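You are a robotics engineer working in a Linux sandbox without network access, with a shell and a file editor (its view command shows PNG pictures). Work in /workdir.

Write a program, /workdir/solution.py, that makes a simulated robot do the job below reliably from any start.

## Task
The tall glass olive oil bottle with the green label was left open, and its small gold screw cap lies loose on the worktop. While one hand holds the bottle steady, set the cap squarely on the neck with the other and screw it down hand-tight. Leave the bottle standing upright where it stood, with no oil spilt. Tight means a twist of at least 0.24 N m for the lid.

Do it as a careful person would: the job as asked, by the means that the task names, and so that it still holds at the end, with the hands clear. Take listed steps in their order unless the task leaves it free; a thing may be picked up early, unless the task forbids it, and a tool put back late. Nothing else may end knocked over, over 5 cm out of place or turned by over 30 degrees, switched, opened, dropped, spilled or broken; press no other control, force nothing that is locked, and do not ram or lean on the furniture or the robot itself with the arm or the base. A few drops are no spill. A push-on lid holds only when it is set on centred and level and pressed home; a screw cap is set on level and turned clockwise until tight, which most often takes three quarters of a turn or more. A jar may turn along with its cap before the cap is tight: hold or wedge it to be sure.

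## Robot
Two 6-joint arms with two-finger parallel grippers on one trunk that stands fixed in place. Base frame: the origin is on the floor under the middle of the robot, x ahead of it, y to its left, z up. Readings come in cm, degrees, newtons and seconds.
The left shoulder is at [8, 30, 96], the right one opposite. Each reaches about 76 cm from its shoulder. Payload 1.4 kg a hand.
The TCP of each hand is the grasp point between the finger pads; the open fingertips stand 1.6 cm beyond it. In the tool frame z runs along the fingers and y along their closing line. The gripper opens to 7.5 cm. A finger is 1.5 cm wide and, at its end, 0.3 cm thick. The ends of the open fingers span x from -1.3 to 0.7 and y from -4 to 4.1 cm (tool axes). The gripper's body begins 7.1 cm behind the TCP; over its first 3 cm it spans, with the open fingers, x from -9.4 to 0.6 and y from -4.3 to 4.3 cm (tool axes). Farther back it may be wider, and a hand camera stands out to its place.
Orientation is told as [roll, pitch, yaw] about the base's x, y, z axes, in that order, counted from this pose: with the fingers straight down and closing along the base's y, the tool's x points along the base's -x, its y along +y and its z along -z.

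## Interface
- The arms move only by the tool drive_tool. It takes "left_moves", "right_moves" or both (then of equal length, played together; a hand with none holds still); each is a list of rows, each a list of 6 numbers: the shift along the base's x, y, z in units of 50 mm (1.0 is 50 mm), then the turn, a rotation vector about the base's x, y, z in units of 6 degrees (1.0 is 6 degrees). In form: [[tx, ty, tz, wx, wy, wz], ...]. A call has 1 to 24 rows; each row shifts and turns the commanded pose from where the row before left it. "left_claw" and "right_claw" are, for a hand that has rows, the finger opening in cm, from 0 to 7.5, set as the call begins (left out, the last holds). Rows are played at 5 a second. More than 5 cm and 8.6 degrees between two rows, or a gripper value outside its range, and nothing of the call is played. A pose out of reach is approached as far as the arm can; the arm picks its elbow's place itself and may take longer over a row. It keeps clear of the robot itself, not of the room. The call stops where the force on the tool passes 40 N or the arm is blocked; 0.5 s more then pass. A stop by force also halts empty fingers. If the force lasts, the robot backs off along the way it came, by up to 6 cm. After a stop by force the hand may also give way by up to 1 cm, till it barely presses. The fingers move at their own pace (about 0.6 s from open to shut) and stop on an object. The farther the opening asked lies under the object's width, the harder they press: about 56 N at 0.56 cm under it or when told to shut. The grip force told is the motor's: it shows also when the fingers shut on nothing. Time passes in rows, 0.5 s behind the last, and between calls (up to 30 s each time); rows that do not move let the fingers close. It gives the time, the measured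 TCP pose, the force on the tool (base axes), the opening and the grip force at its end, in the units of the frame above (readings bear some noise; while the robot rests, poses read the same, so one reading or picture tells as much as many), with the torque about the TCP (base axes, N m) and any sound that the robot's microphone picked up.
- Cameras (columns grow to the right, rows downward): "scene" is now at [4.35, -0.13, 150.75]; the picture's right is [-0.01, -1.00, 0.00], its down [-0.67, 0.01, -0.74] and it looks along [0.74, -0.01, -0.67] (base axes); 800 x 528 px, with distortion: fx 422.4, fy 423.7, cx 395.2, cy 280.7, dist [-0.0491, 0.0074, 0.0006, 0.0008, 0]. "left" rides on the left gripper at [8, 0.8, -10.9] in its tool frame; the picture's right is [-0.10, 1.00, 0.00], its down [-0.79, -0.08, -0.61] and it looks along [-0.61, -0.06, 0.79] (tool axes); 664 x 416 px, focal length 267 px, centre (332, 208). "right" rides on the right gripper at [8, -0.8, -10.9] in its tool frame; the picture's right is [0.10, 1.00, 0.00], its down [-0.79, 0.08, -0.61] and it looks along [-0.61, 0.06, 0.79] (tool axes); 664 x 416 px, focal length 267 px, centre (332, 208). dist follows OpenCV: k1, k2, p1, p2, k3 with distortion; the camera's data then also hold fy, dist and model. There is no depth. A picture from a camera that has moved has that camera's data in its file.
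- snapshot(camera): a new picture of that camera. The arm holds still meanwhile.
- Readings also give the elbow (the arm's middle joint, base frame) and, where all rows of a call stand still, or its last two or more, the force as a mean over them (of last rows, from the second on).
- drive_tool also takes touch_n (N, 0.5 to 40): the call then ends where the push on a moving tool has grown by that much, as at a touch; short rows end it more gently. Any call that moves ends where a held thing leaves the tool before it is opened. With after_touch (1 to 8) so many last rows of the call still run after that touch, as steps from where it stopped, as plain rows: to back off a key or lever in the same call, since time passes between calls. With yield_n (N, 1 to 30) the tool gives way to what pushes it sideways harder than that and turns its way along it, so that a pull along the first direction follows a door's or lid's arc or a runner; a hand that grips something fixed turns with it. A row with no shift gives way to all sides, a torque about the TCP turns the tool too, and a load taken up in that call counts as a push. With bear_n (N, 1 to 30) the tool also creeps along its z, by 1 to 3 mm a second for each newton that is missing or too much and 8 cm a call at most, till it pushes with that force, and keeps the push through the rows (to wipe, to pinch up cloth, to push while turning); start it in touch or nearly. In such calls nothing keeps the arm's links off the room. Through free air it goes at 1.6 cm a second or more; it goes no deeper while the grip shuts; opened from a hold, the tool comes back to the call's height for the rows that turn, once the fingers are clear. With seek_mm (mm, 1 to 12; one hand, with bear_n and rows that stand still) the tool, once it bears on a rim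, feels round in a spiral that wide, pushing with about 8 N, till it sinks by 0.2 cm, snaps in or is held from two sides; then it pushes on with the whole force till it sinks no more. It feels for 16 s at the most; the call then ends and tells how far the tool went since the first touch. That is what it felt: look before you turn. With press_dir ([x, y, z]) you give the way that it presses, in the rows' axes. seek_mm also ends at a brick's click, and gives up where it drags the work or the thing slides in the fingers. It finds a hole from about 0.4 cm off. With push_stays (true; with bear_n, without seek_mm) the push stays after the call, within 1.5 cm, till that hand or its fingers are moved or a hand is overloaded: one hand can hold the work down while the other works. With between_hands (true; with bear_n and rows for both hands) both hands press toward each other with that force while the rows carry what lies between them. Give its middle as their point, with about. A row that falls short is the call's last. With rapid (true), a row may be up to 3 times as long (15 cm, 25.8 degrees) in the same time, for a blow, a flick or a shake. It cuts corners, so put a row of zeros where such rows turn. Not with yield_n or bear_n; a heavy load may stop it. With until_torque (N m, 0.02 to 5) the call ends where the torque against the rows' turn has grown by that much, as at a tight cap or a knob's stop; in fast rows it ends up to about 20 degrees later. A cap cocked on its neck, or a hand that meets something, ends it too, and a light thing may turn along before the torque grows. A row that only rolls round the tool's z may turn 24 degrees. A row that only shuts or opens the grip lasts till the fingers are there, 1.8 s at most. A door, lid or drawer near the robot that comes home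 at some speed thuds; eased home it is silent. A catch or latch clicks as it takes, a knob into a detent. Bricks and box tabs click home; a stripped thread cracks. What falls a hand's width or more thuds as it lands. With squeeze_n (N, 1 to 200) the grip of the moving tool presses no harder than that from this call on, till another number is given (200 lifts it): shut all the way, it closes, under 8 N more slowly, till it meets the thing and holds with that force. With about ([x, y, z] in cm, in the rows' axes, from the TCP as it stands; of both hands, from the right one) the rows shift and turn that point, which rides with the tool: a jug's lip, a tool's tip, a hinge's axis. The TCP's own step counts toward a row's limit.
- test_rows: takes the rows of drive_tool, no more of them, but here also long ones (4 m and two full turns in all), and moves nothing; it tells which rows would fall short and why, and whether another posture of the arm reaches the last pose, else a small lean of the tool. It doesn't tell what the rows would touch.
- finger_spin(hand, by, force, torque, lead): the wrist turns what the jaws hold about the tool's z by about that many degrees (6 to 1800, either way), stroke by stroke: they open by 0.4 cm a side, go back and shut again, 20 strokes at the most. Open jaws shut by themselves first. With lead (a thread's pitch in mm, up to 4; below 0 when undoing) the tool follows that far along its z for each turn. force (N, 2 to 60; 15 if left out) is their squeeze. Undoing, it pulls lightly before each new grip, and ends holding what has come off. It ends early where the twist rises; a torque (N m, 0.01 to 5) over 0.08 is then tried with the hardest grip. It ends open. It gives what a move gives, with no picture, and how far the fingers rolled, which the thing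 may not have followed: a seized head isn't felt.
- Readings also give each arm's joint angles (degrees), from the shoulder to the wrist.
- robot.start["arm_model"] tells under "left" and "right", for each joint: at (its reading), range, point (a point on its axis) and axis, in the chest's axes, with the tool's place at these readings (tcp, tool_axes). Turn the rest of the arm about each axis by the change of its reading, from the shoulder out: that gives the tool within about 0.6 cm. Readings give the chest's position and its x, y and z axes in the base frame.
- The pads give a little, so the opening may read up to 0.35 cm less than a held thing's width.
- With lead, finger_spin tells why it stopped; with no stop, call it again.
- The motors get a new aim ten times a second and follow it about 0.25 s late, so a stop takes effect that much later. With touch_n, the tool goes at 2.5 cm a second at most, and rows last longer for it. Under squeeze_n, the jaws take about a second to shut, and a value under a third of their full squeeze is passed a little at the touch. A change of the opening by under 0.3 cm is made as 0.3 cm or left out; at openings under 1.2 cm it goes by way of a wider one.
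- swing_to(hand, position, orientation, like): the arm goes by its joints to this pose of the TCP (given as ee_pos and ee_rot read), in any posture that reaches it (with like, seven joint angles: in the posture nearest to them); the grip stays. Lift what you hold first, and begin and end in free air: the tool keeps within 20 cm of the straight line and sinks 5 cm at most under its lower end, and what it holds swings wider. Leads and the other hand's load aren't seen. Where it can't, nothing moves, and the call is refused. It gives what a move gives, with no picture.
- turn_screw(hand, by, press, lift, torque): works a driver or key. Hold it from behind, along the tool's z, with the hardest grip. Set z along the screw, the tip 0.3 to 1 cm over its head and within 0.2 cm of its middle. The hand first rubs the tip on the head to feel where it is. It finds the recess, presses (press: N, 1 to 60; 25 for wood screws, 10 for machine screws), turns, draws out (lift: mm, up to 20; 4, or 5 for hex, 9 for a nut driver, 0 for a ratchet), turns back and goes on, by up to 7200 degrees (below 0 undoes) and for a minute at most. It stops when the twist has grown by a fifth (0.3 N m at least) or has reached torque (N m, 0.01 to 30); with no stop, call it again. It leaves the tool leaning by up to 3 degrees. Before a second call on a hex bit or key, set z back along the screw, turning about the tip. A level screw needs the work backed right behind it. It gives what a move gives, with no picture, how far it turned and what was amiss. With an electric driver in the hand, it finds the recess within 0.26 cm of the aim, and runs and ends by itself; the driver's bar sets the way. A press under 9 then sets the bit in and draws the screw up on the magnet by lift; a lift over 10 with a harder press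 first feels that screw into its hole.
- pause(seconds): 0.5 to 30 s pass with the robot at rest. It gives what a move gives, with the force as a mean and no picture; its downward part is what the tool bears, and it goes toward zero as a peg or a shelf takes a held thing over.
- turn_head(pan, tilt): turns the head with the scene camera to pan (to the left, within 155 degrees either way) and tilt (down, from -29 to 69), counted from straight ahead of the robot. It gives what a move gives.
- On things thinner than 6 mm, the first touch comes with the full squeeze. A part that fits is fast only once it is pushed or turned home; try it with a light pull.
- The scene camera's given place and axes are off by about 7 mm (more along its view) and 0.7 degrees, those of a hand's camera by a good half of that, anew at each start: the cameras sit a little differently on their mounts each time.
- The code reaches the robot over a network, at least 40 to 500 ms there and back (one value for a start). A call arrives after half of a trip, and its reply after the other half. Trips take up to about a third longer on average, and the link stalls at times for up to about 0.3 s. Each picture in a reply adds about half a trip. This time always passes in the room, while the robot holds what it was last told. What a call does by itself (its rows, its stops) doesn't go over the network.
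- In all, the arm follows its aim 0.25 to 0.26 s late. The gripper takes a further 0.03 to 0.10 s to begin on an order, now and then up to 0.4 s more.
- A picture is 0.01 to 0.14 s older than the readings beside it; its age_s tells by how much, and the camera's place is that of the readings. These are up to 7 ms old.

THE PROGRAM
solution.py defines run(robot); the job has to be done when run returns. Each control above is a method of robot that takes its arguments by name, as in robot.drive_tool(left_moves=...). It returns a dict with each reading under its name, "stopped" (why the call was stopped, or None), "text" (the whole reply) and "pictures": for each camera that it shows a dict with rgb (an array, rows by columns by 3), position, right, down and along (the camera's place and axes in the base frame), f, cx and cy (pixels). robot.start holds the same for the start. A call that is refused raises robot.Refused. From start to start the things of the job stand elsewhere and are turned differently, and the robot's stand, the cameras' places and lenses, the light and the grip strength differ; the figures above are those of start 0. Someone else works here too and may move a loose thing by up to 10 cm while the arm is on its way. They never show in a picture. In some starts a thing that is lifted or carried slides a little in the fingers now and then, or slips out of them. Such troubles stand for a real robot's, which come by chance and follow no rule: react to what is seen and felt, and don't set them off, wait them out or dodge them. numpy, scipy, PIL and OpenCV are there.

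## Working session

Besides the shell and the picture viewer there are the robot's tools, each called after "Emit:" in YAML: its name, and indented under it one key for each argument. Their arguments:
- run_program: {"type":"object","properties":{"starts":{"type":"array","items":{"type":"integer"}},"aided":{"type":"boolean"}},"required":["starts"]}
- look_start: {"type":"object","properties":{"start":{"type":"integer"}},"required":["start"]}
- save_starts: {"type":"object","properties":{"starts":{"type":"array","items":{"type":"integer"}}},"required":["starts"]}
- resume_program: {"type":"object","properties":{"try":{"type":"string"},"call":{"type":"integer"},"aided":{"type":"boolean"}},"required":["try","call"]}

Start 0 reads:
time: 0.0
left_ee_pos: [39.92, 30.28, 88.58]
left_ee_rot: [0.4, -0.6, 0.0]
left_ft_force: [0.5, 0.7, 0.2]
left_wrist_torque: [0.02, -0.04, 0.01]
left_grip_width: 7.49
left_finger_force: 0.0
left_joint angles: [-0.2, 26.6, 0.0, 93.1, 59.6, 90.4, -0.3]
left_elbow: [19.8, 30.08, 119.59]
right_ee_pos: [39.81, -30.3, 88.43]
right_ee_rot: [-0.3, -0.2, 0.0]
right_ft_force: [-0.9, 0.3, 0.8]
right_wrist_torque: [0.0, 0.03, -0.02]
right_grip_width: 7.49
right_finger_force: 0.0
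right_joint angles: [-0.3, 26.8, 0.0, 93.2, 59.8, 90.3, -0.3]
right_elbow: [19.91, -30.1, 119.61]
chest position: [0.0, 0.01, 95.99]
chest axes: [[1.0, 0.0, 0.0], [0.0, 1.0, 0.0], [0.0, 0.0, 1.0]]
head pan, tilt: [-0.8, 42.2]
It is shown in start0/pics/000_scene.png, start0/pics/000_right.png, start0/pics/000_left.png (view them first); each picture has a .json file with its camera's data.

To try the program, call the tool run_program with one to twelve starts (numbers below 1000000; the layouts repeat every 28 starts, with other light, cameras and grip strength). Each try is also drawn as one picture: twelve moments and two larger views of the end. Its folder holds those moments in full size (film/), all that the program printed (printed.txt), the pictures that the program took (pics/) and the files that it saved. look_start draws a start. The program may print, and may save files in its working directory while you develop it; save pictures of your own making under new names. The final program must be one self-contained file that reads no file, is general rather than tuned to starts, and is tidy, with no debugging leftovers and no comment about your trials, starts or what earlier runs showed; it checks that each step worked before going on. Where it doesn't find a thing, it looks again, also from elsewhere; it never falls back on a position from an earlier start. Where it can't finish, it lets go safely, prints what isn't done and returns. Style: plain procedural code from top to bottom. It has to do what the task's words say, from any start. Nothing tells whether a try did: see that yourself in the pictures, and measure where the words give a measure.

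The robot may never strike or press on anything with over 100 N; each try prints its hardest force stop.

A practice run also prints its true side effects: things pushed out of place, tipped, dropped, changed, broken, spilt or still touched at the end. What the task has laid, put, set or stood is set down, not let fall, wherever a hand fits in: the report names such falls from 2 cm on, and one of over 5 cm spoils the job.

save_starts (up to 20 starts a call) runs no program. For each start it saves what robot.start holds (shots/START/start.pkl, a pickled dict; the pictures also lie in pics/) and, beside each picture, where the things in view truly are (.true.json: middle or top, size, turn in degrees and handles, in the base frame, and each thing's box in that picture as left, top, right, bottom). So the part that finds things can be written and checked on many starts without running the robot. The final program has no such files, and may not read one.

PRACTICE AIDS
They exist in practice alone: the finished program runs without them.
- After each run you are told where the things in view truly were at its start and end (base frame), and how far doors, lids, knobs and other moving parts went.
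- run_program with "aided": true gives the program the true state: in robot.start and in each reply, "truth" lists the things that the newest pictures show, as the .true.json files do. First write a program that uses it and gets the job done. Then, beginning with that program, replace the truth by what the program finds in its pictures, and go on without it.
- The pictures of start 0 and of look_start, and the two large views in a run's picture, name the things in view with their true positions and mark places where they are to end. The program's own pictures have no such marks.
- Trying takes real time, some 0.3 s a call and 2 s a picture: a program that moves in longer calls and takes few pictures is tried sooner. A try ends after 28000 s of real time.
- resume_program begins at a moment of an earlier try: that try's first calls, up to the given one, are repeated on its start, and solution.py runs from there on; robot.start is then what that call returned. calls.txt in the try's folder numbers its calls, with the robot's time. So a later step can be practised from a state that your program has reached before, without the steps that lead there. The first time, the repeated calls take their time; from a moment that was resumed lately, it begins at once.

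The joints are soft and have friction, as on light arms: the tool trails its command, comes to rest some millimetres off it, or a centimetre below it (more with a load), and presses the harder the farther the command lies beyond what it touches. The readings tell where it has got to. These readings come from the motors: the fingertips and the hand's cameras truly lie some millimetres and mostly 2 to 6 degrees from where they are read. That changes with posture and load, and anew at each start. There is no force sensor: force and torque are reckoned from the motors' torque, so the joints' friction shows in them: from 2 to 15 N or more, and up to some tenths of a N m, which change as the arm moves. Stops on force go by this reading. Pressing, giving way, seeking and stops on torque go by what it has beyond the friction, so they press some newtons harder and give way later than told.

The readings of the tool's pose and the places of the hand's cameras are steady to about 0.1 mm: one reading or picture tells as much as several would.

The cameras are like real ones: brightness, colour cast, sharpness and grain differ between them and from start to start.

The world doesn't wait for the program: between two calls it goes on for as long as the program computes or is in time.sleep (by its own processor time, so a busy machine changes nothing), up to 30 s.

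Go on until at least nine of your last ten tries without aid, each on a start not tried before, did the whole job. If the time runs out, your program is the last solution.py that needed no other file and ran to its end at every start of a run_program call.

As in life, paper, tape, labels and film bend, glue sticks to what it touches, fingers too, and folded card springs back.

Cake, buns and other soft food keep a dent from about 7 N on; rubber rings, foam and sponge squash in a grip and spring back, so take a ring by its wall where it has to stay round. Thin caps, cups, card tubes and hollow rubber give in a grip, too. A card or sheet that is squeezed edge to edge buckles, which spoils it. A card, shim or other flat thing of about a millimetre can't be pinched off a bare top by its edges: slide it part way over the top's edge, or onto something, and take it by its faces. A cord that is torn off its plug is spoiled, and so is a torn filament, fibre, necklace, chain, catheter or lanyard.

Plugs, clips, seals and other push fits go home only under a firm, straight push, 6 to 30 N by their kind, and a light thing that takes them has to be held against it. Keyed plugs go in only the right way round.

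```bash
cd /workdir; ls -laR . | head -50; for f in start0/pics/*.json; do echo $f; cat $f; echo; done; nproc; free -g; python3 -c "import cv2, scipy, numpy; print(cv2.__version__, scipy.__version__, numpy.__version__)"; pip list 2>/dev/null
```

```text
.:
total 16
drwxr-xr-x  4 agent agent 4096 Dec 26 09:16 .
drwxr-xr-x 22 root  root  4096 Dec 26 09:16 ..
drwxr-xr-x  2 agent agent 4096 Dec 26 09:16 pics
drwxr-xr-x  3 agent agent 4096 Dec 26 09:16 start0

./pics:
total 8
drwxr-xr-x 2 agent agent 4096 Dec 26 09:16 .
drwxr-xr-x 4 agent agent 4096 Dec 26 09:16 ..

./start0:
total 12
drwxr-xr-x 3 agent agent 4096 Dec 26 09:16 .
drwxr-xr-x 4 agent agent 4096 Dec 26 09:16 ..
drwxr-xr-x 2 agent agent 4096 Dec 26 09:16 pics

./start0/pics:
total 1292
drwxr-xr-x 2 agent agent   4096 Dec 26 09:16 .
drwxr-xr-x 3 agent agent   4096 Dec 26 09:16 ..
-rw-r--r-- 1 agent agent    196 Jan  1  1970 000_left.json
-rw-r--r-- 1 agent agent 361431 Jan  1  1970 000_left.png
-rw-r--r-- 1 agent agent    192 Jan  1  1970 000_right.json
-rw-r--r-- 1 agent agent 324290 Jan  1  1970 000_right.png
-rw-r--r-- 1 agent agent    274 Jan  1  1970 000_scene.json
-rw-r--r-- 1 agent agent 608185 Jan  1  1970 000_scene.png
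start0/pics/000_left.json
{"position": [31.81, 30.92, 99.44], "right": [0.0987, 0.9951, 0.0074], "down": [0.7813, -0.0821, 0.6187], "along": [0.6163, -0.0553, -0.7856], "f": 267.0, "cx": 332.0, "cy": 208.0, "age_s": 0.026}
start0/pics/000_right.json
{"position": [31.8, -30.98, 99.39], "right": [-0.0969, 0.9953, -0.0065], "down": [0.786, 0.0805, 0.613], "along": [0.6106, 0.0543, -0.79], "f": 267.0, "cx": 332.0, "cy": 208.0, "age_s": 0.026}
start0/pics/000_scene.json
{"position": [4.35, -0.13, 150.75], "right": [-0.0141, -0.9999, 0.0], "down": [-0.6722, 0.0095, -0.7403], "along": [0.7402, -0.0104, -0.6723], "f": 422.4, "cx": 395.2, "cy": 280.7, "fy": 423.7, "dist": [-0.0491, 0.0074, 0.0006, 0.0008, 0], "model": "radial", "age_s": 0.025}
2
               total        used        free      shared  buff/cache   available
Mem:               3           0           3           0           0           3
Swap:              0           0           0
4.12.0 1.16.1 2.3.5
```

View /workdir/start0/pics/000_scene.png

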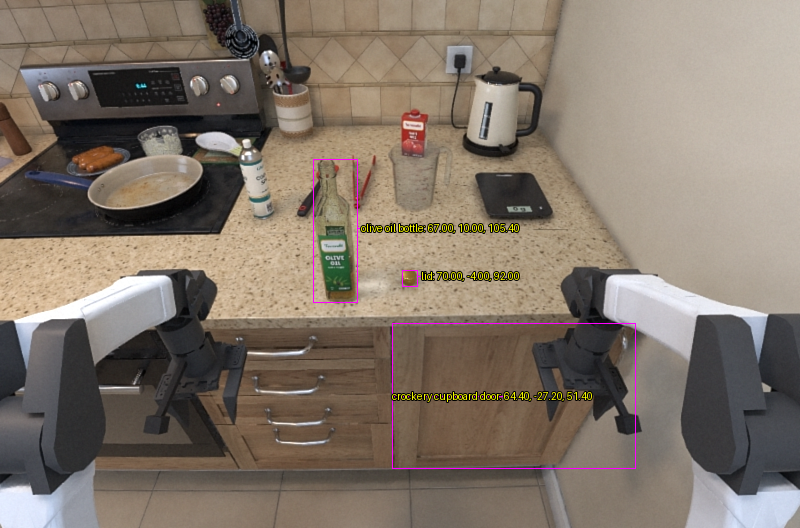

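View /workdir/start0/pics/000_right.png

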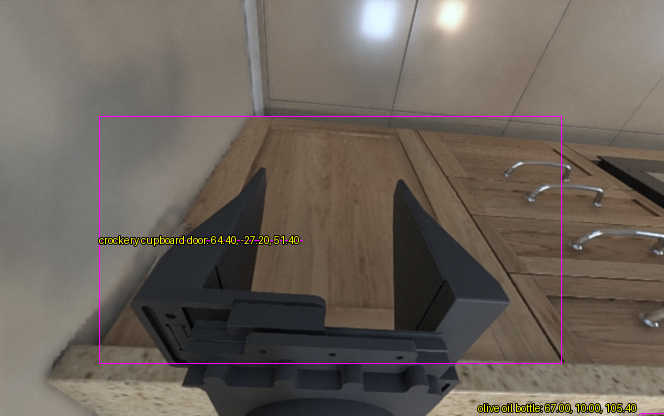

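View /workdir/start0/pics/000_left.png

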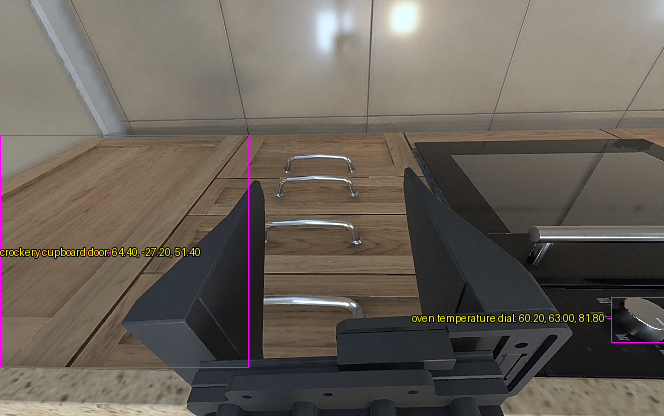

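Emit:
save_starts:
  starts: [0,1,2,3,4,5,6,7,8,9,10,11,12,13,14,15,16,17,18,19]

```text
shots/0: start.pkl, pics/000_scene.true.json, pics/000_right.true.json, pics/000_left.true.json
shots/1: start.pkl, pics/000_scene.true.json, pics/000_right.true.json, pics/000_left.true.json
shots/2: start.pkl, pics/000_scene.true.json, pics/000_right.true.json, pics/000_left.true.json
shots/3: start.pkl, pics/000_scene.true.json, pics/000_right.true.json, pics/000_left.true.json
shots/4: start.pkl, pics/000_scene.true.json, pics/000_right.true.json, pics/000_left.true.json
shots/5: start.pkl, pics/000_scene.true.json, pics/000_right.true.json, pics/000_left.true.json
shots/6: start.pkl, pics/000_scene.true.json, pics/000_right.true.json, pics/000_left.true.json
shots/7: start.pkl, pics/000_scene.true.json, pics/000_right.true.json, pics/000_left.true.json
shots/8: start.pkl, pics/000_scene.true.json, pics/000_right.true.json, pics/000_left.true.json
shots/9: start.pkl, pics/000_scene.true.json, pics/000_right.true.json, pics/000_left.true.json
shots/10: start.pkl, pics/000_scene.true.json, pics/000_right.true.json, pics/000_left.true.json
shots/11: start.pkl, pics/000_scene.true.json, pics/000_right.true.json, pics/000_left.true.json
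shots/12: start.pkl, pics/000_scene.true.json, pics/000_right.true.json, pics/000_left.true.json
shots/13: start.pkl, pics/000_scene.true.json, pics/000_right.true.json, pics/000_left.true.json
shots/14: start.pkl, pics/000_scene.true.json, pics/000_right.true.json, pics/000_left.true.json
shots/15: start.pkl, pics/000_scene.true.json, pics/000_right.true.json, pics/000_left.true.json
shots/16: start.pkl, pics/000_scene.true.json, pics/000_right.true.json, pics/000_left.true.json
shots/17: start.pkl, pics/000_scene.true.json, pics/000_right.true.json, pics/000_left.true.json
shots/18: start.pkl, pics/000_scene.true.json, pics/000_right.true.json, pics/000_left.true.json
shots/19: start.pkl, pics/000_scene.true.json, pics/000_right.true.json, pics/000_left.true.json
```

Emit:
save_starts:
  starts: [20,21,22,23,24,25,26,27,28,29,30,31,32,33,34,35,36,37,38,39]

```text
shots/20: start.pkl, pics/000_scene.true.json, pics/000_right.true.json, pics/000_left.true.json
shots/21: start.pkl, pics/000_scene.true.json, pics/000_right.true.json, pics/000_left.true.json
shots/22: start.pkl, pics/000_scene.true.json, pics/000_right.true.json, pics/000_left.true.json
shots/23: start.pkl, pics/000_scene.true.json, pics/000_right.true.json, pics/000_left.true.json
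shots/24: start.pkl, pics/000_scene.true.json, pics/000_right.true.json, pics/000_left.true.json
shots/25: start.pkl, pics/000_scene.true.json, pics/000_right.true.json, pics/000_left.true.json
shots/26: start.pkl, pics/000_scene.true.json, pics/000_right.true.json, pics/000_left.true.json
shots/27: start.pkl, pics/000_scene.true.json, pics/000_right.true.json, pics/000_left.true.json
shots/28: start.pkl, pics/000_scene.true.json, pics/000_right.true.json, pics/000_left.true.json
shots/29: start.pkl, pics/000_scene.true.json, pics/000_right.true.json, pics/000_left.true.json
shots/30: start.pkl, pics/000_scene.true.json, pics/000_right.true.json, pics/000_left.true.json
shots/31: start.pkl, pics/000_scene.true.json, pics/000_right.true.json, pics/000_left.true.json
shots/32: start.pkl, pics/000_scene.true.json, pics/000_right.true.json, pics/000_left.true.json
shots/33: start.pkl, pics/000_scene.true.json, pics/000_right.true.json, pics/000_left.true.json
shots/34: start.pkl, pics/000_scene.true.json, pics/000_right.true.json, pics/000_left.true.json
shots/35: start.pkl, pics/000_scene.true.json, pics/000_right.true.json, pics/000_left.true.json
shots/36: start.pkl, pics/000_scene.true.json, pics/000_right.true.json, pics/000_left.true.json
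shots/37: start.pkl, pics/000_scene.true.json, pics/000_right.true.json, pics/000_left.true.json
shots/38: start.pkl, pics/000_scene.true.json, pics/000_right.true.json, pics/000_left.true.json
shots/39: start.pkl, pics/000_scene.true.json, pics/000_right.true.json, pics/000_left.true.json
```

```bash
cd /workdir; ls shots/0 shots/0/pics; cat shots/0/pics/000_scene.true.json; echo; python3 -c "
import pickle,pprint
s=pickle.load(open('shots/0/start.pkl','rb'))
for k,v in s.items():
    if k=='pictures':
        for c,p in v.items(): print(c,{a:(b if a!='rgb' else b.shape) for a,b in p.items()})
    else: print(k,':',pprint.pformat(v,width=200))
"
```

```text
shots/0:
pics
start.pkl

shots/0/pics:
000_left.json
000_left.png
000_left.true.json
000_right.json
000_right.png
000_right.true.json
000_scene.json
000_scene.png
000_scene.true.json
{"time_s": 0.0, "things": [{"name": "olive oil bottle", "centre": [67.0, 10.0, 105.4], "size": [6.2, 6.2, 28.8], "yaw": -90.0, "tilt": 0, "foot_top_z": [91.0, 119.8], "box": [313, 159, 357, 302]}, {"name": "oven temperature dial", "centre": [60.2, 63.0, 81.8], "handles": [[59.9, 63.0, 81.8]], "moves": "turns", "axis": [1.0, 0.0, 0.0], "pivot": [61.3, 63.0, 81.8], "now": 0.0, "shut_open": [0.0, 260.0]}, {"name": "lid", "centre": [70.0, -4.0, 92.0], "size": [3.3, 3.3, 2.0], "yaw": -90.0, "tilt": 0, "foot_top_z": [91.0, 93.0], "box": [402, 270, 417, 286]}, {"name": "crockery cupboard door", "centre": [64.4, -27.2, 51.4], "handles": [[59.5, -50.3, 75.4]], "moves": "turns", "axis": [0.0, 0.0, -1.0], "pivot": [63.5, -0.3, 51.3], "now": 0.0, "shut_open": [0.0, 108.0], "box": [392, 323, 635, 468]}]}
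stopped : None
text : ('time: 0.0\n'
 'left_ee_pos: [39.92, 30.28, 88.58]\n'
 'left_ee_rot: [0.4, -0.6, 0.0]\n'
 'left_ft_force: [0.5, 0.7, 0.2]\n'
 'left_wrist_torque: [0.02, -0.04, 0.01]\n'
 'left_grip_width: 7.49\n'
 'left_finger_force: 0.0\n'
 'left_joint angles: [-0.2, 26.6, 0.0, 93.1, 59.6, 90.4, -0.3]\n'
 'left_elbow: [19.8, 30.08, 119.59]\n'
 'right_ee_pos: [39.81, -30.3, 88.43]\n'
 'right_ee_rot: [-0.3, -0.2, 0.0]\n'
 'right_ft_force: [-0.9, 0.3, 0.8]\n'
 'right_wrist_torque: [0.0, 0.03, -0.02]\n'
 'right_grip_width: 7.49\n'
 'right_finger_force: 0.0\n'
 'right_joint angles: [-0.3, 26.8, 0.0, 93.2, 59.8, 90.3, -0.3]\n'
 'right_elbow: [19.91, -30.1, 119.61]\n'
 'chest position: [0.0, 0.01, 95.99]\n'
 'chest axes: [[1.0, 0.0, 0.0], [0.0, 1.0, 0.0], [0.0, 0.0, 1.0]]\n'
 'head pan, tilt: [-0.8, 42.2]')
time : 0.0
left_ee_pos : [39.92, 30.28, 88.58]
left_ee_rot : [0.4, -0.6, 0.0]
left_ft_force : [0.5, 0.7, 0.2]
left_wrist_torque : [0.02, -0.04, 0.01]
left_grip_width : 7.49
left_finger_force : 0.0
left_joint angles : [-0.2, 26.6, 0.0, 93.1, 59.6, 90.4, -0.3]
left_elbow : [19.8, 30.08, 119.59]
right_ee_pos : [39.81, -30.3, 88.43]
right_ee_rot : [-0.3, -0.2, 0.0]
right_ft_force : [-0.9, 0.3, 0.8]
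right_wrist_torque : [0.0, 0.03, -0.02]
right_grip_width : 7.49
right_finger_force : 0.0
right_joint angles : [-0.3, 26.8, 0.0, 93.2, 59.8, 90.3, -0.3]
right_elbow : [19.91, -30.1, 119.61]
chest position : [0.0, 0.01, 95.99]
chest axes : [[1.0, 0.0, 0.0], [0.0, 1.0, 0.0], [0.0, 0.0, 1.0]]
head pan, tilt : [-0.8, 42.2]
scene {'position': array([ 4.3500e+00, -1.3000e-01,  1.5075e+02]), 'right': array([-0.0141, -0.9999,  0.    ]), 'down': array([-0.6722,  0.0095, -0.7403]), 'along': array([ 0.7402, -0.0104, -0.6723]), 'f': 422.4, 'cx': 395.2, 'cy': 280.7, 'fy': 423.7, 'dist': array([-0.0491,  0.0074,  0.0006,  0.0008,  0.    ]), 'model': 'radial', 'age_s': 0.025, 'rgb': (528, 800, 3)}
right {'position': array([ 31.8 , -30.98,  99.39]), 'right': array([-0.0969,  0.9953, -0.0065]), 'down': array([0.786 , 0.0805, 0.613 ]), 'along': array([ 0.6106,  0.0543, -0.79  ]), 'f': 267.0, 'cx': 332.0, 'cy': 208.0, 'age_s': 0.026, 'rgb': (416, 664, 3)}
left {'position': array([31.81, 30.92, 99.44]), 'right': array([0.0987, 0.9951, 0.0074]), 'down': array([ 0.7813, -0.0821,  0.6187]), 'along': array([ 0.6163, -0.0553, -0.7856]), 'f': 267.0, 'cx': 332.0, 'cy': 208.0, 'age_s': 0.026, 'rgb': (416, 664, 3)}
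arm_model : {'left': {'at': [-0.24, 26.61, 0.0, 93.15, 59.65, 90.41, -0.26],
          'axis': [[0.0, 0.0, -1.0], [-0.0042, 1.0, 0.0], [0.0, 0.0, 0.0], [-0.0042, 1.0, 0.0], [-0.0042, 1.0, 0.0], [0.9999, 0.0042, 0.0104], [-0.0103, -0.0072, 0.9999]],
          'point': [[6.0, 30.0, -4.09], [8.0, 30.01, 0.0], [8.0, 30.01, 0.0], [19.82, 30.06, 23.6], [44.07, 30.16, 16.65], [48.1, 30.18, 9.29], [44.18, 30.19, 5.72]],
          'range': [[-148.0, 173.0], [-88.0, 118.0], [0.0, 0.0], [2.0, 175.0], [-88.0, 88.0], [2.0, 178.0], [-118.0, 118.0]],
          'slides': [False, False, False, False, False, False, False],
          'tcp': [39.92, 30.28, -7.42],
          'tool_axes': [[-0.9999, 0.0004, -0.0103], [0.0003, 1.0, 0.0072], [0.0103, 0.0072, -0.9999]]},
 'right': {'at': [-0.29, 26.82, 0.0, 93.25, 59.75, 90.33, -0.32],
           'axis': [[0.0, 0.0, 1.0], [0.0051, 1.0, 0.0], [0.0, 0.0, 0.0], [0.0051, 1.0, 0.0], [0.0051, 1.0, 0.0], [-1.0, 0.0051, -0.0032], [0.0031, -0.0057, -1.0]],
           'point': [[6.0, -30.0, -4.09], [8.0, -30.01, 0.0], [8.0, -30.01, 0.0], [19.91, -30.07, 23.56], [44.12, -30.19, 16.48], [48.09, -30.21, 9.09], [44.15, -30.21, 5.55]],
           'range': [[-148.0, 173.0], [-88.0, 118.0], [0.0, 0.0], [2.0, 175.0], [-88.0, 88.0], [2.0, 178.0], [-118.0, 118.0]],
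           'slides': [False, False, False, False, False, False, False],
           'tcp': [39.8, -30.29, -7.57],
           'tool_axes': [[-1.0, -0.0005, -0.0031], [-0.0005, 1.0, -0.0057], [0.0031, -0.0057, -1.0]]}}
```

```bash
cd /workdir; python3 -c "
import pickle,json
for i in range(40):
    s=pickle.load(open(f'shots/{i}/start.pkl','rb'))
    t=json.load(open(f'shots/{i}/pics/000_scene.true.json'))['things']
    d={x['name']:x for x in t}
    b=d.get('olive oil bottle');l=d.get('lid')
    p=s['pictures']['scene']
    print(i, b and (b['centre'],b['size'],b['yaw'],b['foot_top_z']), l and (l['centre'],l['size'],l['yaw'],l['tilt']), s['chest position'], s['head pan, tilt'], p['position'], p['f'], [x['name'] for x in t if x['name'] not in('olive oil bottle','lid')])
"
python3 -c "
from PIL import Image
for k in range(0,40,12):
    im=Image.new('RGB',(2400,528*4))
    for j in range(12):
        if k+j<40: im.paste(Image.open(f'/workdir/shots/{k+j}/pics/000_scene.png'),((j%3)*800,(j//3)*528))
    im.resize((1800,1584)).save(f'/tmp/m{k}.png')
"
```

```text
0 ([67.0, 10.0, 105.4], [6.2, 6.2, 28.8], -90.0, [91.0, 119.8]) ([70.0, -4.0, 92.0], [3.3, 3.3, 2.0], -90.0, 0) [0.0, 0.01, 95.99] [-0.8, 42.2] [ 4.3500e+00 -1.3000e-01  1.5075e+02] 422.4 ['oven temperature dial', 'crockery cupboard door']
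1 ([57.0, -5.0, 105.4], [6.2, 6.2, 28.8], -90.0, [91.0, 119.8]) ([60.0, -19.0, 92.0], [3.3, 3.3, 2.0], -90.0, 0) [-0.01, 0.02, 95.99] [-13.4, 48.2] [  3.58  -1.96 149.85] 388.2 ['oven temperature dial', 'top tool unit drawer', 'crockery cupboard door']
2 ([57.0, 10.0, 105.4], [6.2, 6.2, 28.8], -90.0, [91.0, 119.8]) ([60.0, -4.0, 92.0], [3.3, 3.3, 2.0], -90.0, 0) [-0.02, 0.0, 96.01] [22.8, 31.3] [  4.34   3.75 152.54] 399.3 ['top tool unit drawer', 'crockery cupboard door', 'second tool unit drawer']
3 ([67.0, 5.0, 105.4], [6.2, 6.2, 28.8], -90.0, [91.0, 119.8]) ([70.0, -9.0, 92.0], [3.3, 3.3, 2.0], -90.0, 0) [-0.0, -0.01, 96.0] [13.2, 34.7] [  4.64   2.16 151.97] 387.6 ['oven temperature dial', 'crockery cupboard door']Traceback (most recent call last):
  File "<string>", line 9, in <module>
    print(i, b and (b['centre'],b['size'],b['yaw'],b['foot_top_z']), l and (l['centre'],l['size'],l['yaw'],l['tilt']), s['chest position'], s['head pan, tilt'], p['position'], p['f'], [x['name'] for x in t if x['name'] not in('olive oil bottle','lid')])
                                                                                                                                            ~^^^^^^^^^^^^^^^^^^
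KeyError: 'head pan, tilt'
```

View /tmp/m0.png

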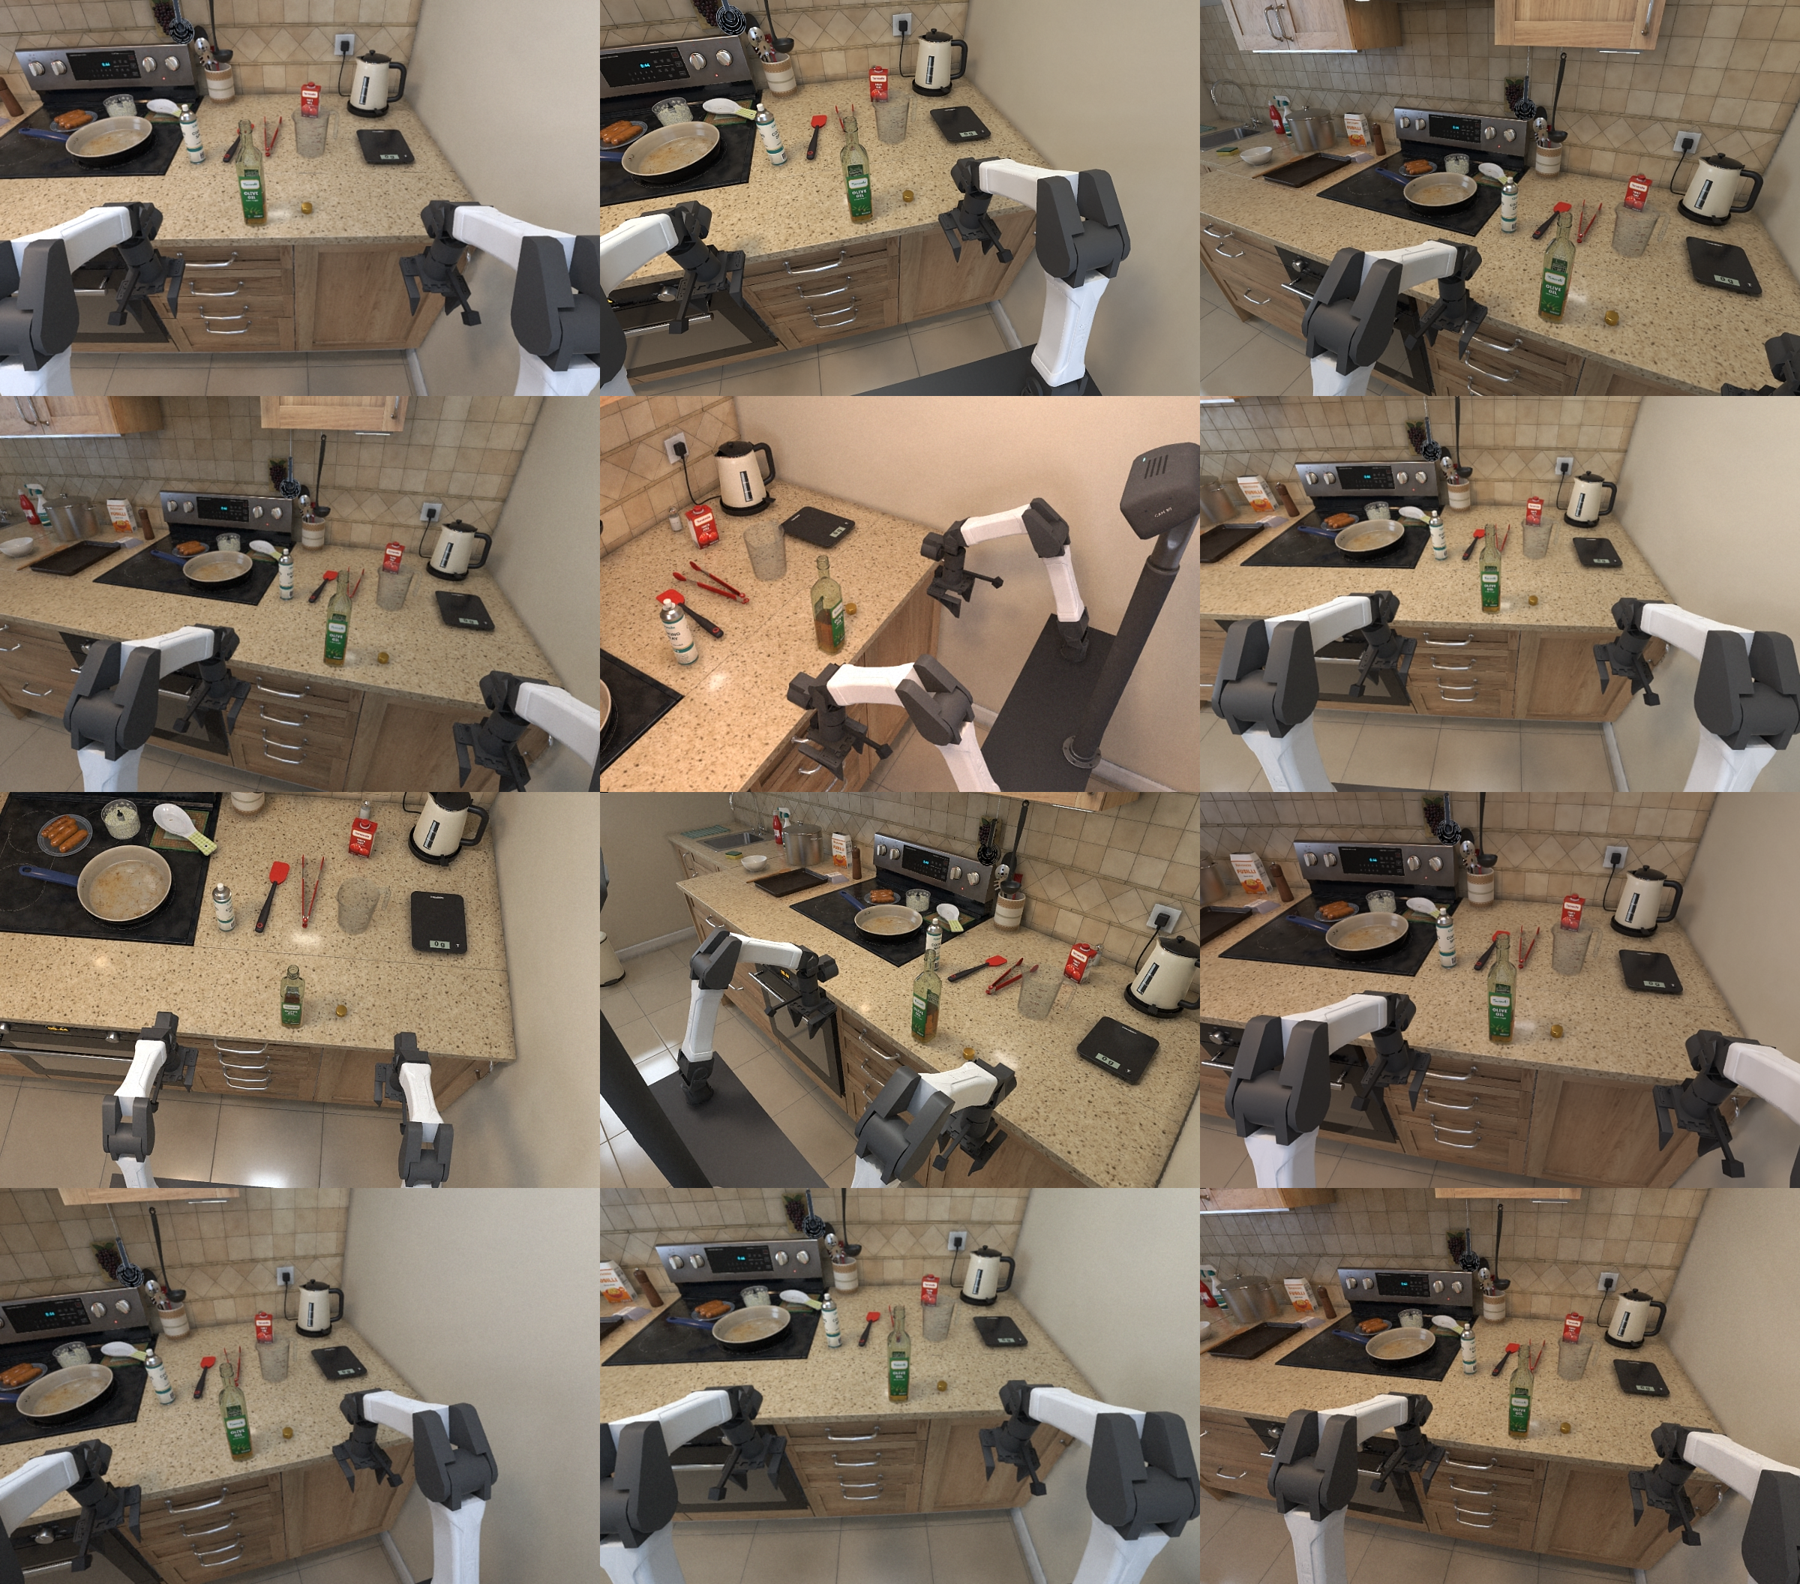

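View /tmp/m12.png

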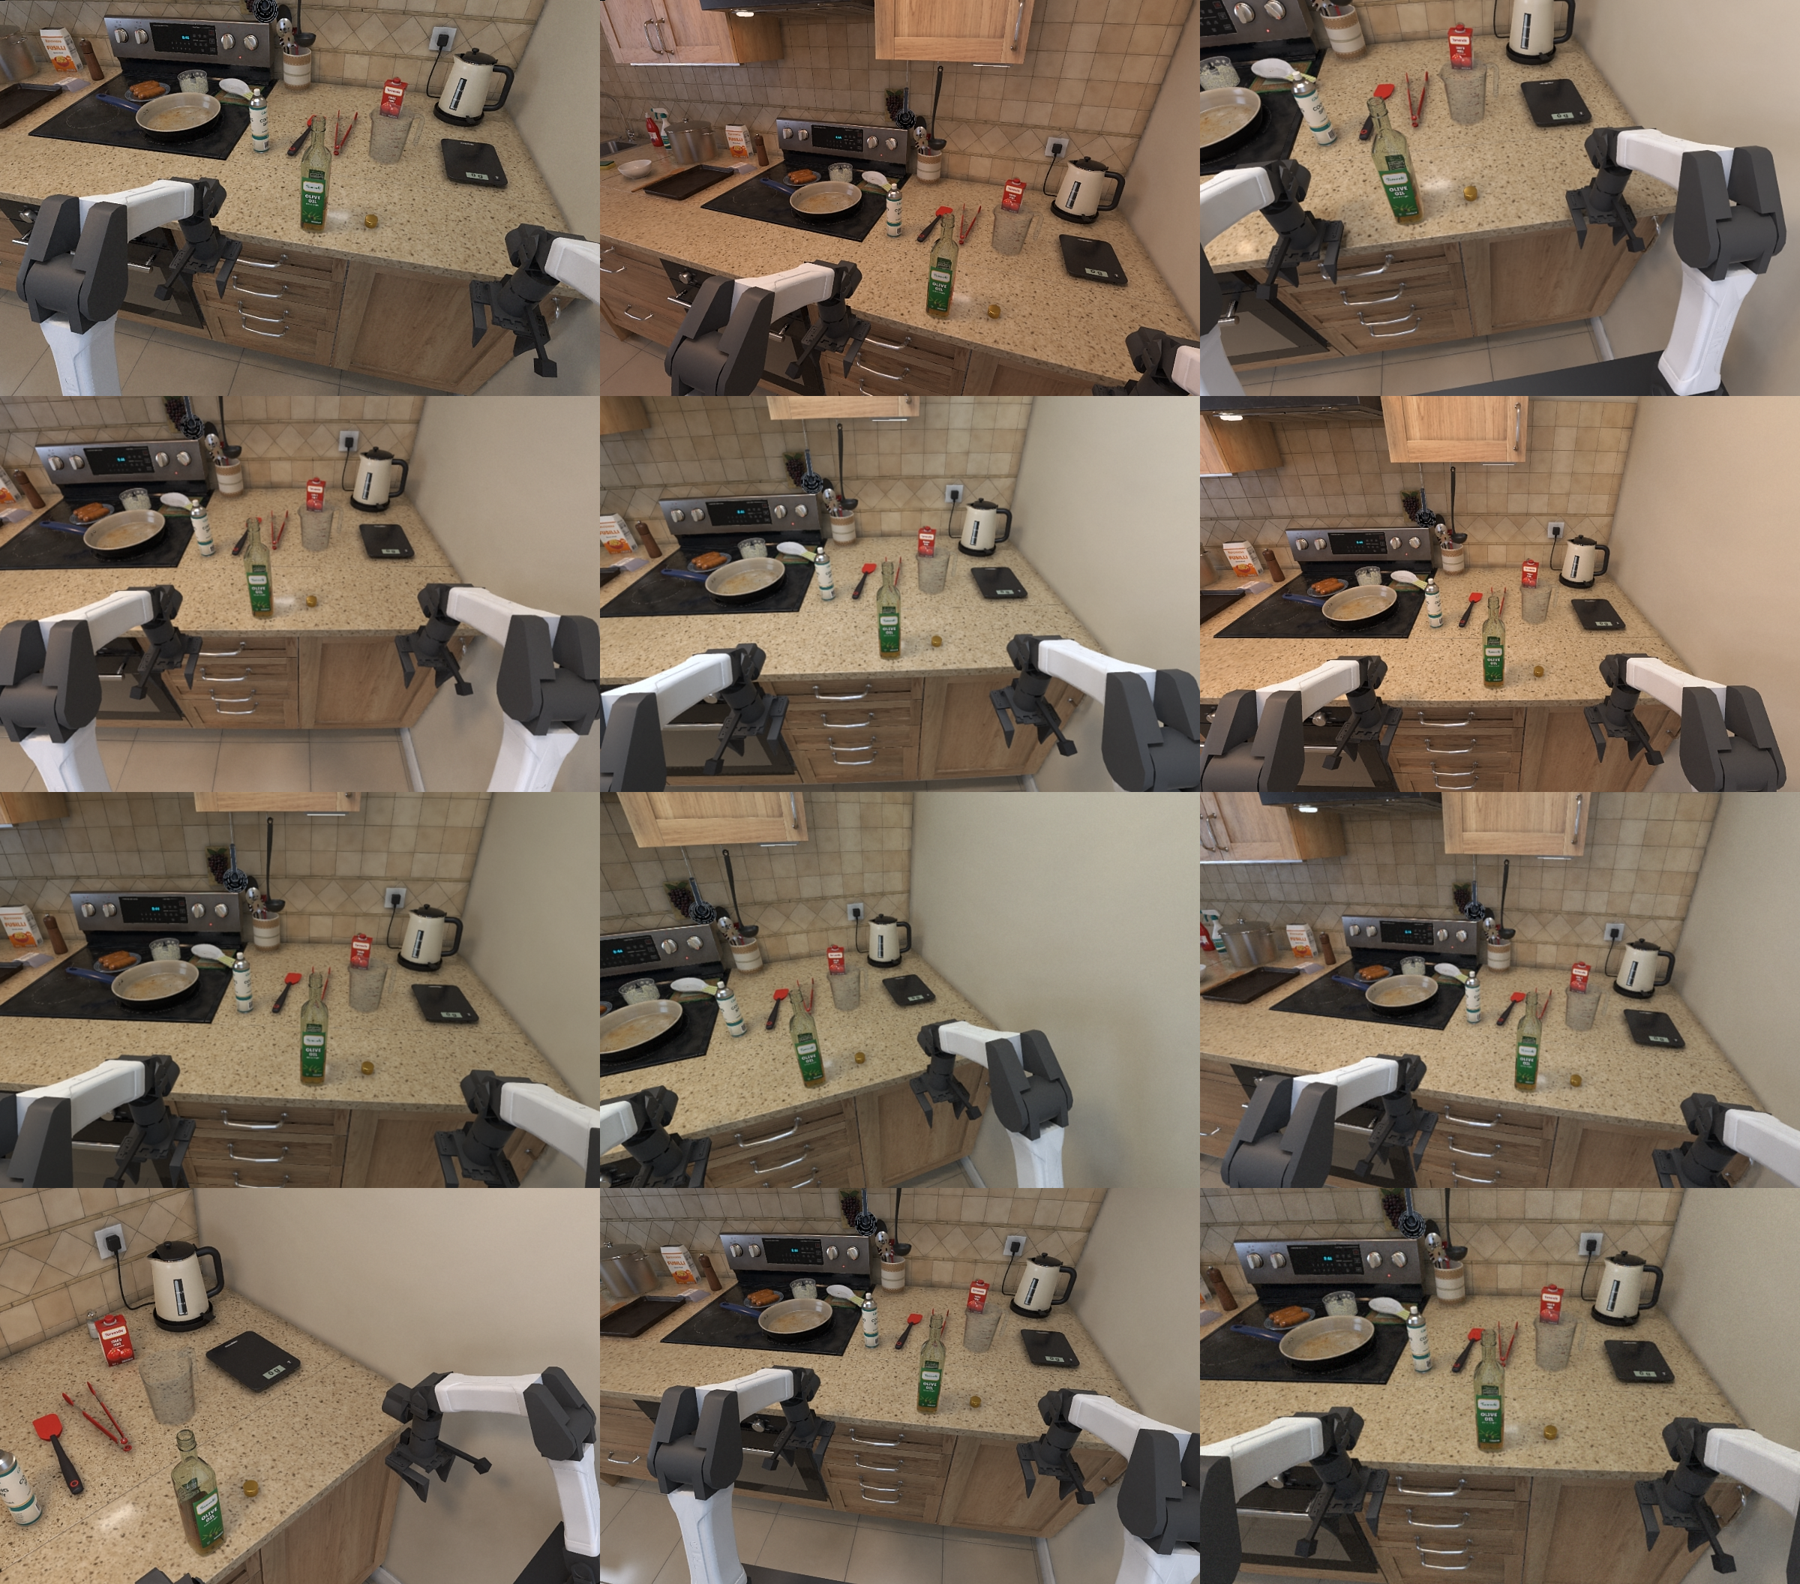

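```bash
cd /workdir; python3 -c "
import pickle,json
import numpy as np
np.set_printoptions(suppress=True,precision=1)
for i in range(40):
    s=pickle.load(open(f'shots/{i}/start.pkl','rb'))
    t=json.load(open(f'shots/{i}/pics/000_scene.true.json'))['things']
    d={x['name']:x for x in t}
    b=d.get('olive oil bottle');l=d.get('lid')
    p=s['pictures']['scene']
    print(i, b and (b['centre'],b['yaw']), l and (l['centre'],l['yaw'],l['tilt']), s['chest position'][2], s.get('head pan, tilt'), p['position'], p['f'],p['rgb'].shape[:2],p.get('model'), s['pictures']['left']['f'],s['pictures']['left']['rgb'].shape[:2], s['pictures']['right']['f'],s['pictures']['left'].get('dist'), s['left_ee_pos'])
"

```

```text
0 ([67.0, 10.0, 105.4], -90.0) ([70.0, -4.0, 92.0], -90.0, 0) 95.99 [-0.8, 42.2] [  4.3  -0.1 150.8] 422.4 (528, 800) radial 267.0 (416, 664) 267.0 None [39.92, 30.28, 88.58]
1 ([57.0, -5.0, 105.4], -90.0) ([60.0, -19.0, 92.0], -90.0, 0) 95.99 [-13.4, 48.2] [  3.6  -2.  149.8] 388.2 (528, 800) radial 267.0 (416, 664) 267.0 None [39.63, 29.94, 88.57]
2 ([57.0, 10.0, 105.4], -90.0) ([60.0, -4.0, 92.0], -90.0, 0) 96.01 [22.8, 31.3] [  4.3   3.8 152.5] 399.3 (528, 800) radial 267.0 (416, 664) 267.0 None [39.75, 30.3, 88.6]
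3 ([67.0, 5.0, 105.4], -90.0) ([70.0, -9.0, 92.0], -90.0, 0) 96.0 [13.2, 34.7] [  4.6   2.2 152. ] 387.6 (528, 800) radial 267.0 (416, 664) 267.0 None [39.76, 30.14, 88.56]
4 ([62.0, 5.0, 105.4], -90.0) ([65.0, -9.0, 92.0], -90.0, 0) 96.01 None [ -0.2  81.2 192.1] 705.1 (528, 800) radial 267.0 (416, 664) 267.0 None [39.61, 30.24, 88.53]
5 ([67.0, 5.0, 105.4], -90.0) ([70.0, -9.0, 92.0], -90.0, 0) 95.99 [2.5, 43.0] [  4.3   0.4 150.6] 347.1 (528, 800) radial 267.0 (416, 664) 267.0 None [39.34, 30.31, 89.03]
6 ([62.0, 0.0, 105.4], -90.0) ([65.0, -14.0, 92.0], -90.0, 0) 96.01 None [  2.   -2.6 228.3] 705.1 (528, 800) radial 267.0 (416, 664) 267.0 None [39.73, 30.29, 88.54]
7 ([62.0, 0.0, 105.4], -90.0) ([65.0, -14.0, 92.0], -90.0, 0) 96.0 None [  0.1 -50.  166.1] 492.5 (528, 800) radial 267.0 (416, 664) 267.0 None [39.68, 30.14, 88.48]
8 ([62.0, 10.0, 105.4], -90.0) ([65.0, -4.0, 92.0], -90.0, 0) 95.98 [9.5, 39.6] [  4.4   1.5 151.2] 429.3 (528, 800) radial 267.0 (416, 664) 267.0 None [39.98, 30.24, 88.53]
9 ([57.0, 0.0, 105.4], -90.0) ([60.0, -14.0, 92.0], -90.0, 0) 96.01 [-15.0, 39.6] [  4.2  -2.4 151.2] 369.0 (528, 800) radial 267.0 (416, 664) 267.0 None [39.74, 30.09, 88.57]
10 ([67.0, -5.0, 105.4], -90.0) ([70.0, -19.0, 92.0], -90.0, 0) 96.01 [-3.6, 44.2] [  4.2  -0.6 150.4] 371.8 (528, 800) radial 267.0 (416, 664) 267.0 None [39.78, 30.08, 88.64]
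11 ([62.0, 5.0, 105.4], -90.0) ([65.0, -9.0, 92.0], -90.0, 0) 95.98 [10.1, 39.8] [  4.4   1.6 151.1] 361.6 (528, 800) radial 267.0 (416, 664) 267.0 None [39.77, 30.33, 88.52]
12 ([62.0, 10.0, 105.4], -90.0) ([65.0, -4.0, 92.0], -90.0, 0) 96.01 [12.3, 43.5] [  4.    1.9 150.6] 442.4 (528, 800) radial 267.0 (416, 664) 267.0 None [39.68, 30.0, 88.55]
13 ([62.0, 10.0, 105.4], -90.0) ([65.0, -4.0, 92.0], -90.0, 0) 96.01 [17.6, 30.2] [  4.7   2.9 152.7] 399.6 (528, 800) radial 267.0 (416, 664) 267.0 None [39.67, 29.99, 88.68]
14 ([52.0, 10.0, 105.4], -90.0) ([55.0, -4.0, 92.0], -90.0, 0) 96.01 [-9.2, 50.5] [  3.5  -1.3 149.5] 451.8 (528, 800) radial 267.0 (416, 664) 267.0 None [39.83, 29.95, 88.6]
15 ([62.0, 10.0, 105.4], -90.0) ([65.0, -4.0, 92.0], -90.0, 0) 95.99 [0.3, 44.8] [  4.1   0.1 150.3] 383.7 (528, 800) radial 267.0 (416, 664) 267.0 None [39.72, 30.31, 88.57]
16 ([67.0, 0.0, 105.4], -90.0) ([70.0, -14.0, 92.0], -90.0, 0) 96.01 [-2.9, 35.5] [  4.8  -0.5 151.8] 389.3 (528, 800) radial 267.0 (416, 664) 267.0 None [39.57, 30.08, 88.73]
17 ([62.0, 0.0, 105.4], -90.0) ([65.0, -14.0, 92.0], -90.0, 0) 96.0 [-0.9, 31.2] [  5.1  -0.1 152.6] 360.1 (528, 800) radial 267.0 (416, 664) 267.0 None [39.96, 30.22, 88.46]
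18 ([67.0, 0.0, 105.4], -90.0) ([70.0, -14.0, 92.0], -90.0, 0) 95.99 [3.3, 32.5] [  5.    0.6 152.3] 451.9 (528, 800) radial 267.0 (416, 664) 267.0 None [39.74, 30.21, 88.49]
19 ([62.0, 0.0, 105.4], -90.0) ([65.0, -14.0, 92.0], -90.0, 0) 96.0 [-19.7, 33.1] [  4.4  -3.2 152.2] 368.5 (528, 800) radial 267.0 (416, 664) 267.0 None [39.8, 30.08, 88.61]
20 ([67.0, 5.0, 105.4], -90.0) ([70.0, -9.0, 92.0], -90.0, 0) 95.99 [10.7, 29.6] [  5.    1.8 152.8] 395.1 (528, 800) radial 267.0 (416, 664) 267.0 None [39.73, 30.31, 88.65]
21 ([62.0, 15.0, 105.4], -90.0) ([65.0, 1.0, 92.0], -90.0, 0) 95.98 None [  8.2  43.1 178.8] 705.1 (528, 800) radial 267.0 (416, 664) 267.0 None [39.41, 30.26, 89.13]
22 ([62.0, 0.0, 105.4], -90.0) ([65.0, -14.0, 92.0], -90.0, 0) 96.01 [7.4, 44.2] [  4.1   1.1 150.4] 370.0 (528, 800) radial 267.0 (416, 664) 267.0 None [39.84, 29.75, 88.49]
23 ([62.0, 5.0, 105.4], -90.0) ([65.0, -9.0, 92.0], -90.0, 0) 96.01 [2.9, 39.8] [  4.5   0.5 151.1] 456.0 (528, 800) radial 267.0 (416, 664) 267.0 None [39.35, 29.96, 88.92]
24 ([57.0, 0.0, 105.4], -90.0) ([60.0, -14.0, 92.0], -90.0, 0) 96.0 None [ 13.3  -5.1 195.9] 705.1 (528, 800) radial 267.0 (416, 664) 267.0 None [39.78, 29.99, 88.57]
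25 ([62.0, 15.0, 105.4], -90.0) ([65.0, 1.0, 92.0], -90.0, 0) 96.0 [26.4, 43.2] [  3.3   3.9 150.6] 418.9 (528, 800) radial 267.0 (416, 664) 267.0 None [39.77, 30.02, 88.56]
26 ([62.0, 10.0, 105.4], -90.0) ([65.0, -4.0, 92.0], -90.0, 0) 96.0 None [ -4.5  59.2 207.6] 705.1 (528, 800) radial 267.0 (416, 664) 267.0 None [39.42, 30.02, 89.01]
27 ([57.0, 10.0, 105.4], -90.0) ([60.0, -4.0, 92.0], -90.0, 0) 96.02 [10.8, 33.6] [  4.8   1.8 152.2] 407.0 (528, 800) radial 267.0 (416, 664) 267.0 None [39.95, 30.32, 88.57]
28 ([67.0, 10.0, 105.4], -90.0) ([70.0, -4.0, 92.0], -90.0, 0) 95.99 [14.2, 33.3] [  4.7   2.4 152.2] 431.9 (528, 800) radial 267.0 (416, 664) 267.0 None [39.94, 30.01, 88.59]
29 ([57.0, -5.0, 105.4], -90.0) ([60.0, -19.0, 92.0], -90.0, 0) 96.0 None [  8.4  64.  159.5] 481.8 (528, 800) radial 267.0 (416, 664) 267.0 None [39.67, 29.77, 88.53]
30 ([57.0, 10.0, 105.4], -90.0) ([60.0, -4.0, 92.0], -90.0, 0) 96.02 [10.1, 33.9] [  4.8   1.7 152.1] 441.9 (528, 800) radial 267.0 (416, 664) 267.0 None [39.73, 29.76, 88.66]
31 ([67.0, 5.0, 105.4], -90.0) ([70.0, -9.0, 92.0], -90.0, 0) 95.99 None [ 21.9   5.5 198.3] 685.1 (528, 800) radial 267.0 (416, 664) 267.0 None [39.81, 30.3, 88.56]
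32 ([62.0, 5.0, 105.4], -90.0) ([65.0, -9.0, 92.0], -90.0, 0) 96.0 None [  8.  -44.  178.3] 705.1 (528, 800) radial 267.0 (416, 664) 267.0 None [39.69, 30.25, 88.55]
33 ([67.0, 5.0, 105.4], -90.0) ([70.0, -9.0, 92.0], -90.0, 0) 95.99 [20.1, 30.9] [  4.5   3.3 152.6] 361.1 (528, 800) radial 267.0 (416, 664) 267.0 None [39.32, 30.27, 89.05]
34 ([62.0, 0.0, 105.4], -90.0) ([65.0, -14.0, 92.0], -90.0, 0) 96.02 [16.4, 29.5] [  4.8   2.8 152.8] 393.0 (528, 800) radial 267.0 (416, 664) 267.0 None [39.75, 30.29, 88.54]
35 ([62.0, 0.0, 105.4], -90.0) ([65.0, -14.0, 92.0], -90.0, 0) 96.01 [10.9, 45.5] [  3.9   1.6 150.2] 372.7 (528, 800) radial 267.0 (416, 664) 267.0 None [39.67, 30.14, 88.49]
36 ([62.0, 10.0, 105.4], -90.0) ([65.0, -4.0, 92.0], -90.0, 0) 96.01 [10.5, 35.5] [  4.7   1.7 151.8] 374.3 (528, 800) radial 267.0 (416, 664) 267.0 None [40.0, 30.29, 88.49]
37 ([57.0, 0.0, 105.4], -90.0) ([60.0, -14.0, 92.0], -90.0, 0) 96.02 [-13.6, 40.7] [  4.2  -2.1 151. ] 394.6 (528, 800) radial 267.0 (416, 664) 267.0 None [39.73, 30.3, 88.57]
38 ([67.0, -5.0, 105.4], -90.0) ([70.0, -19.0, 92.0], -90.0, 0) 96.01 [-19.2, 42.5] [  3.8  -2.9 150.7] 401.6 (528, 800) radial 267.0 (416, 664) 267.0 None [39.8, 29.71, 88.64]
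39 ([62.0, 5.0, 105.4], -90.0) ([65.0, -9.0, 92.0], -90.0, 0) 95.97 [-14.9, 36.5] [  4.5  -2.4 151.7] 431.6 (528, 800) radial 267.0 (416, 664) 267.0 None [39.76, 30.35, 88.53]
```

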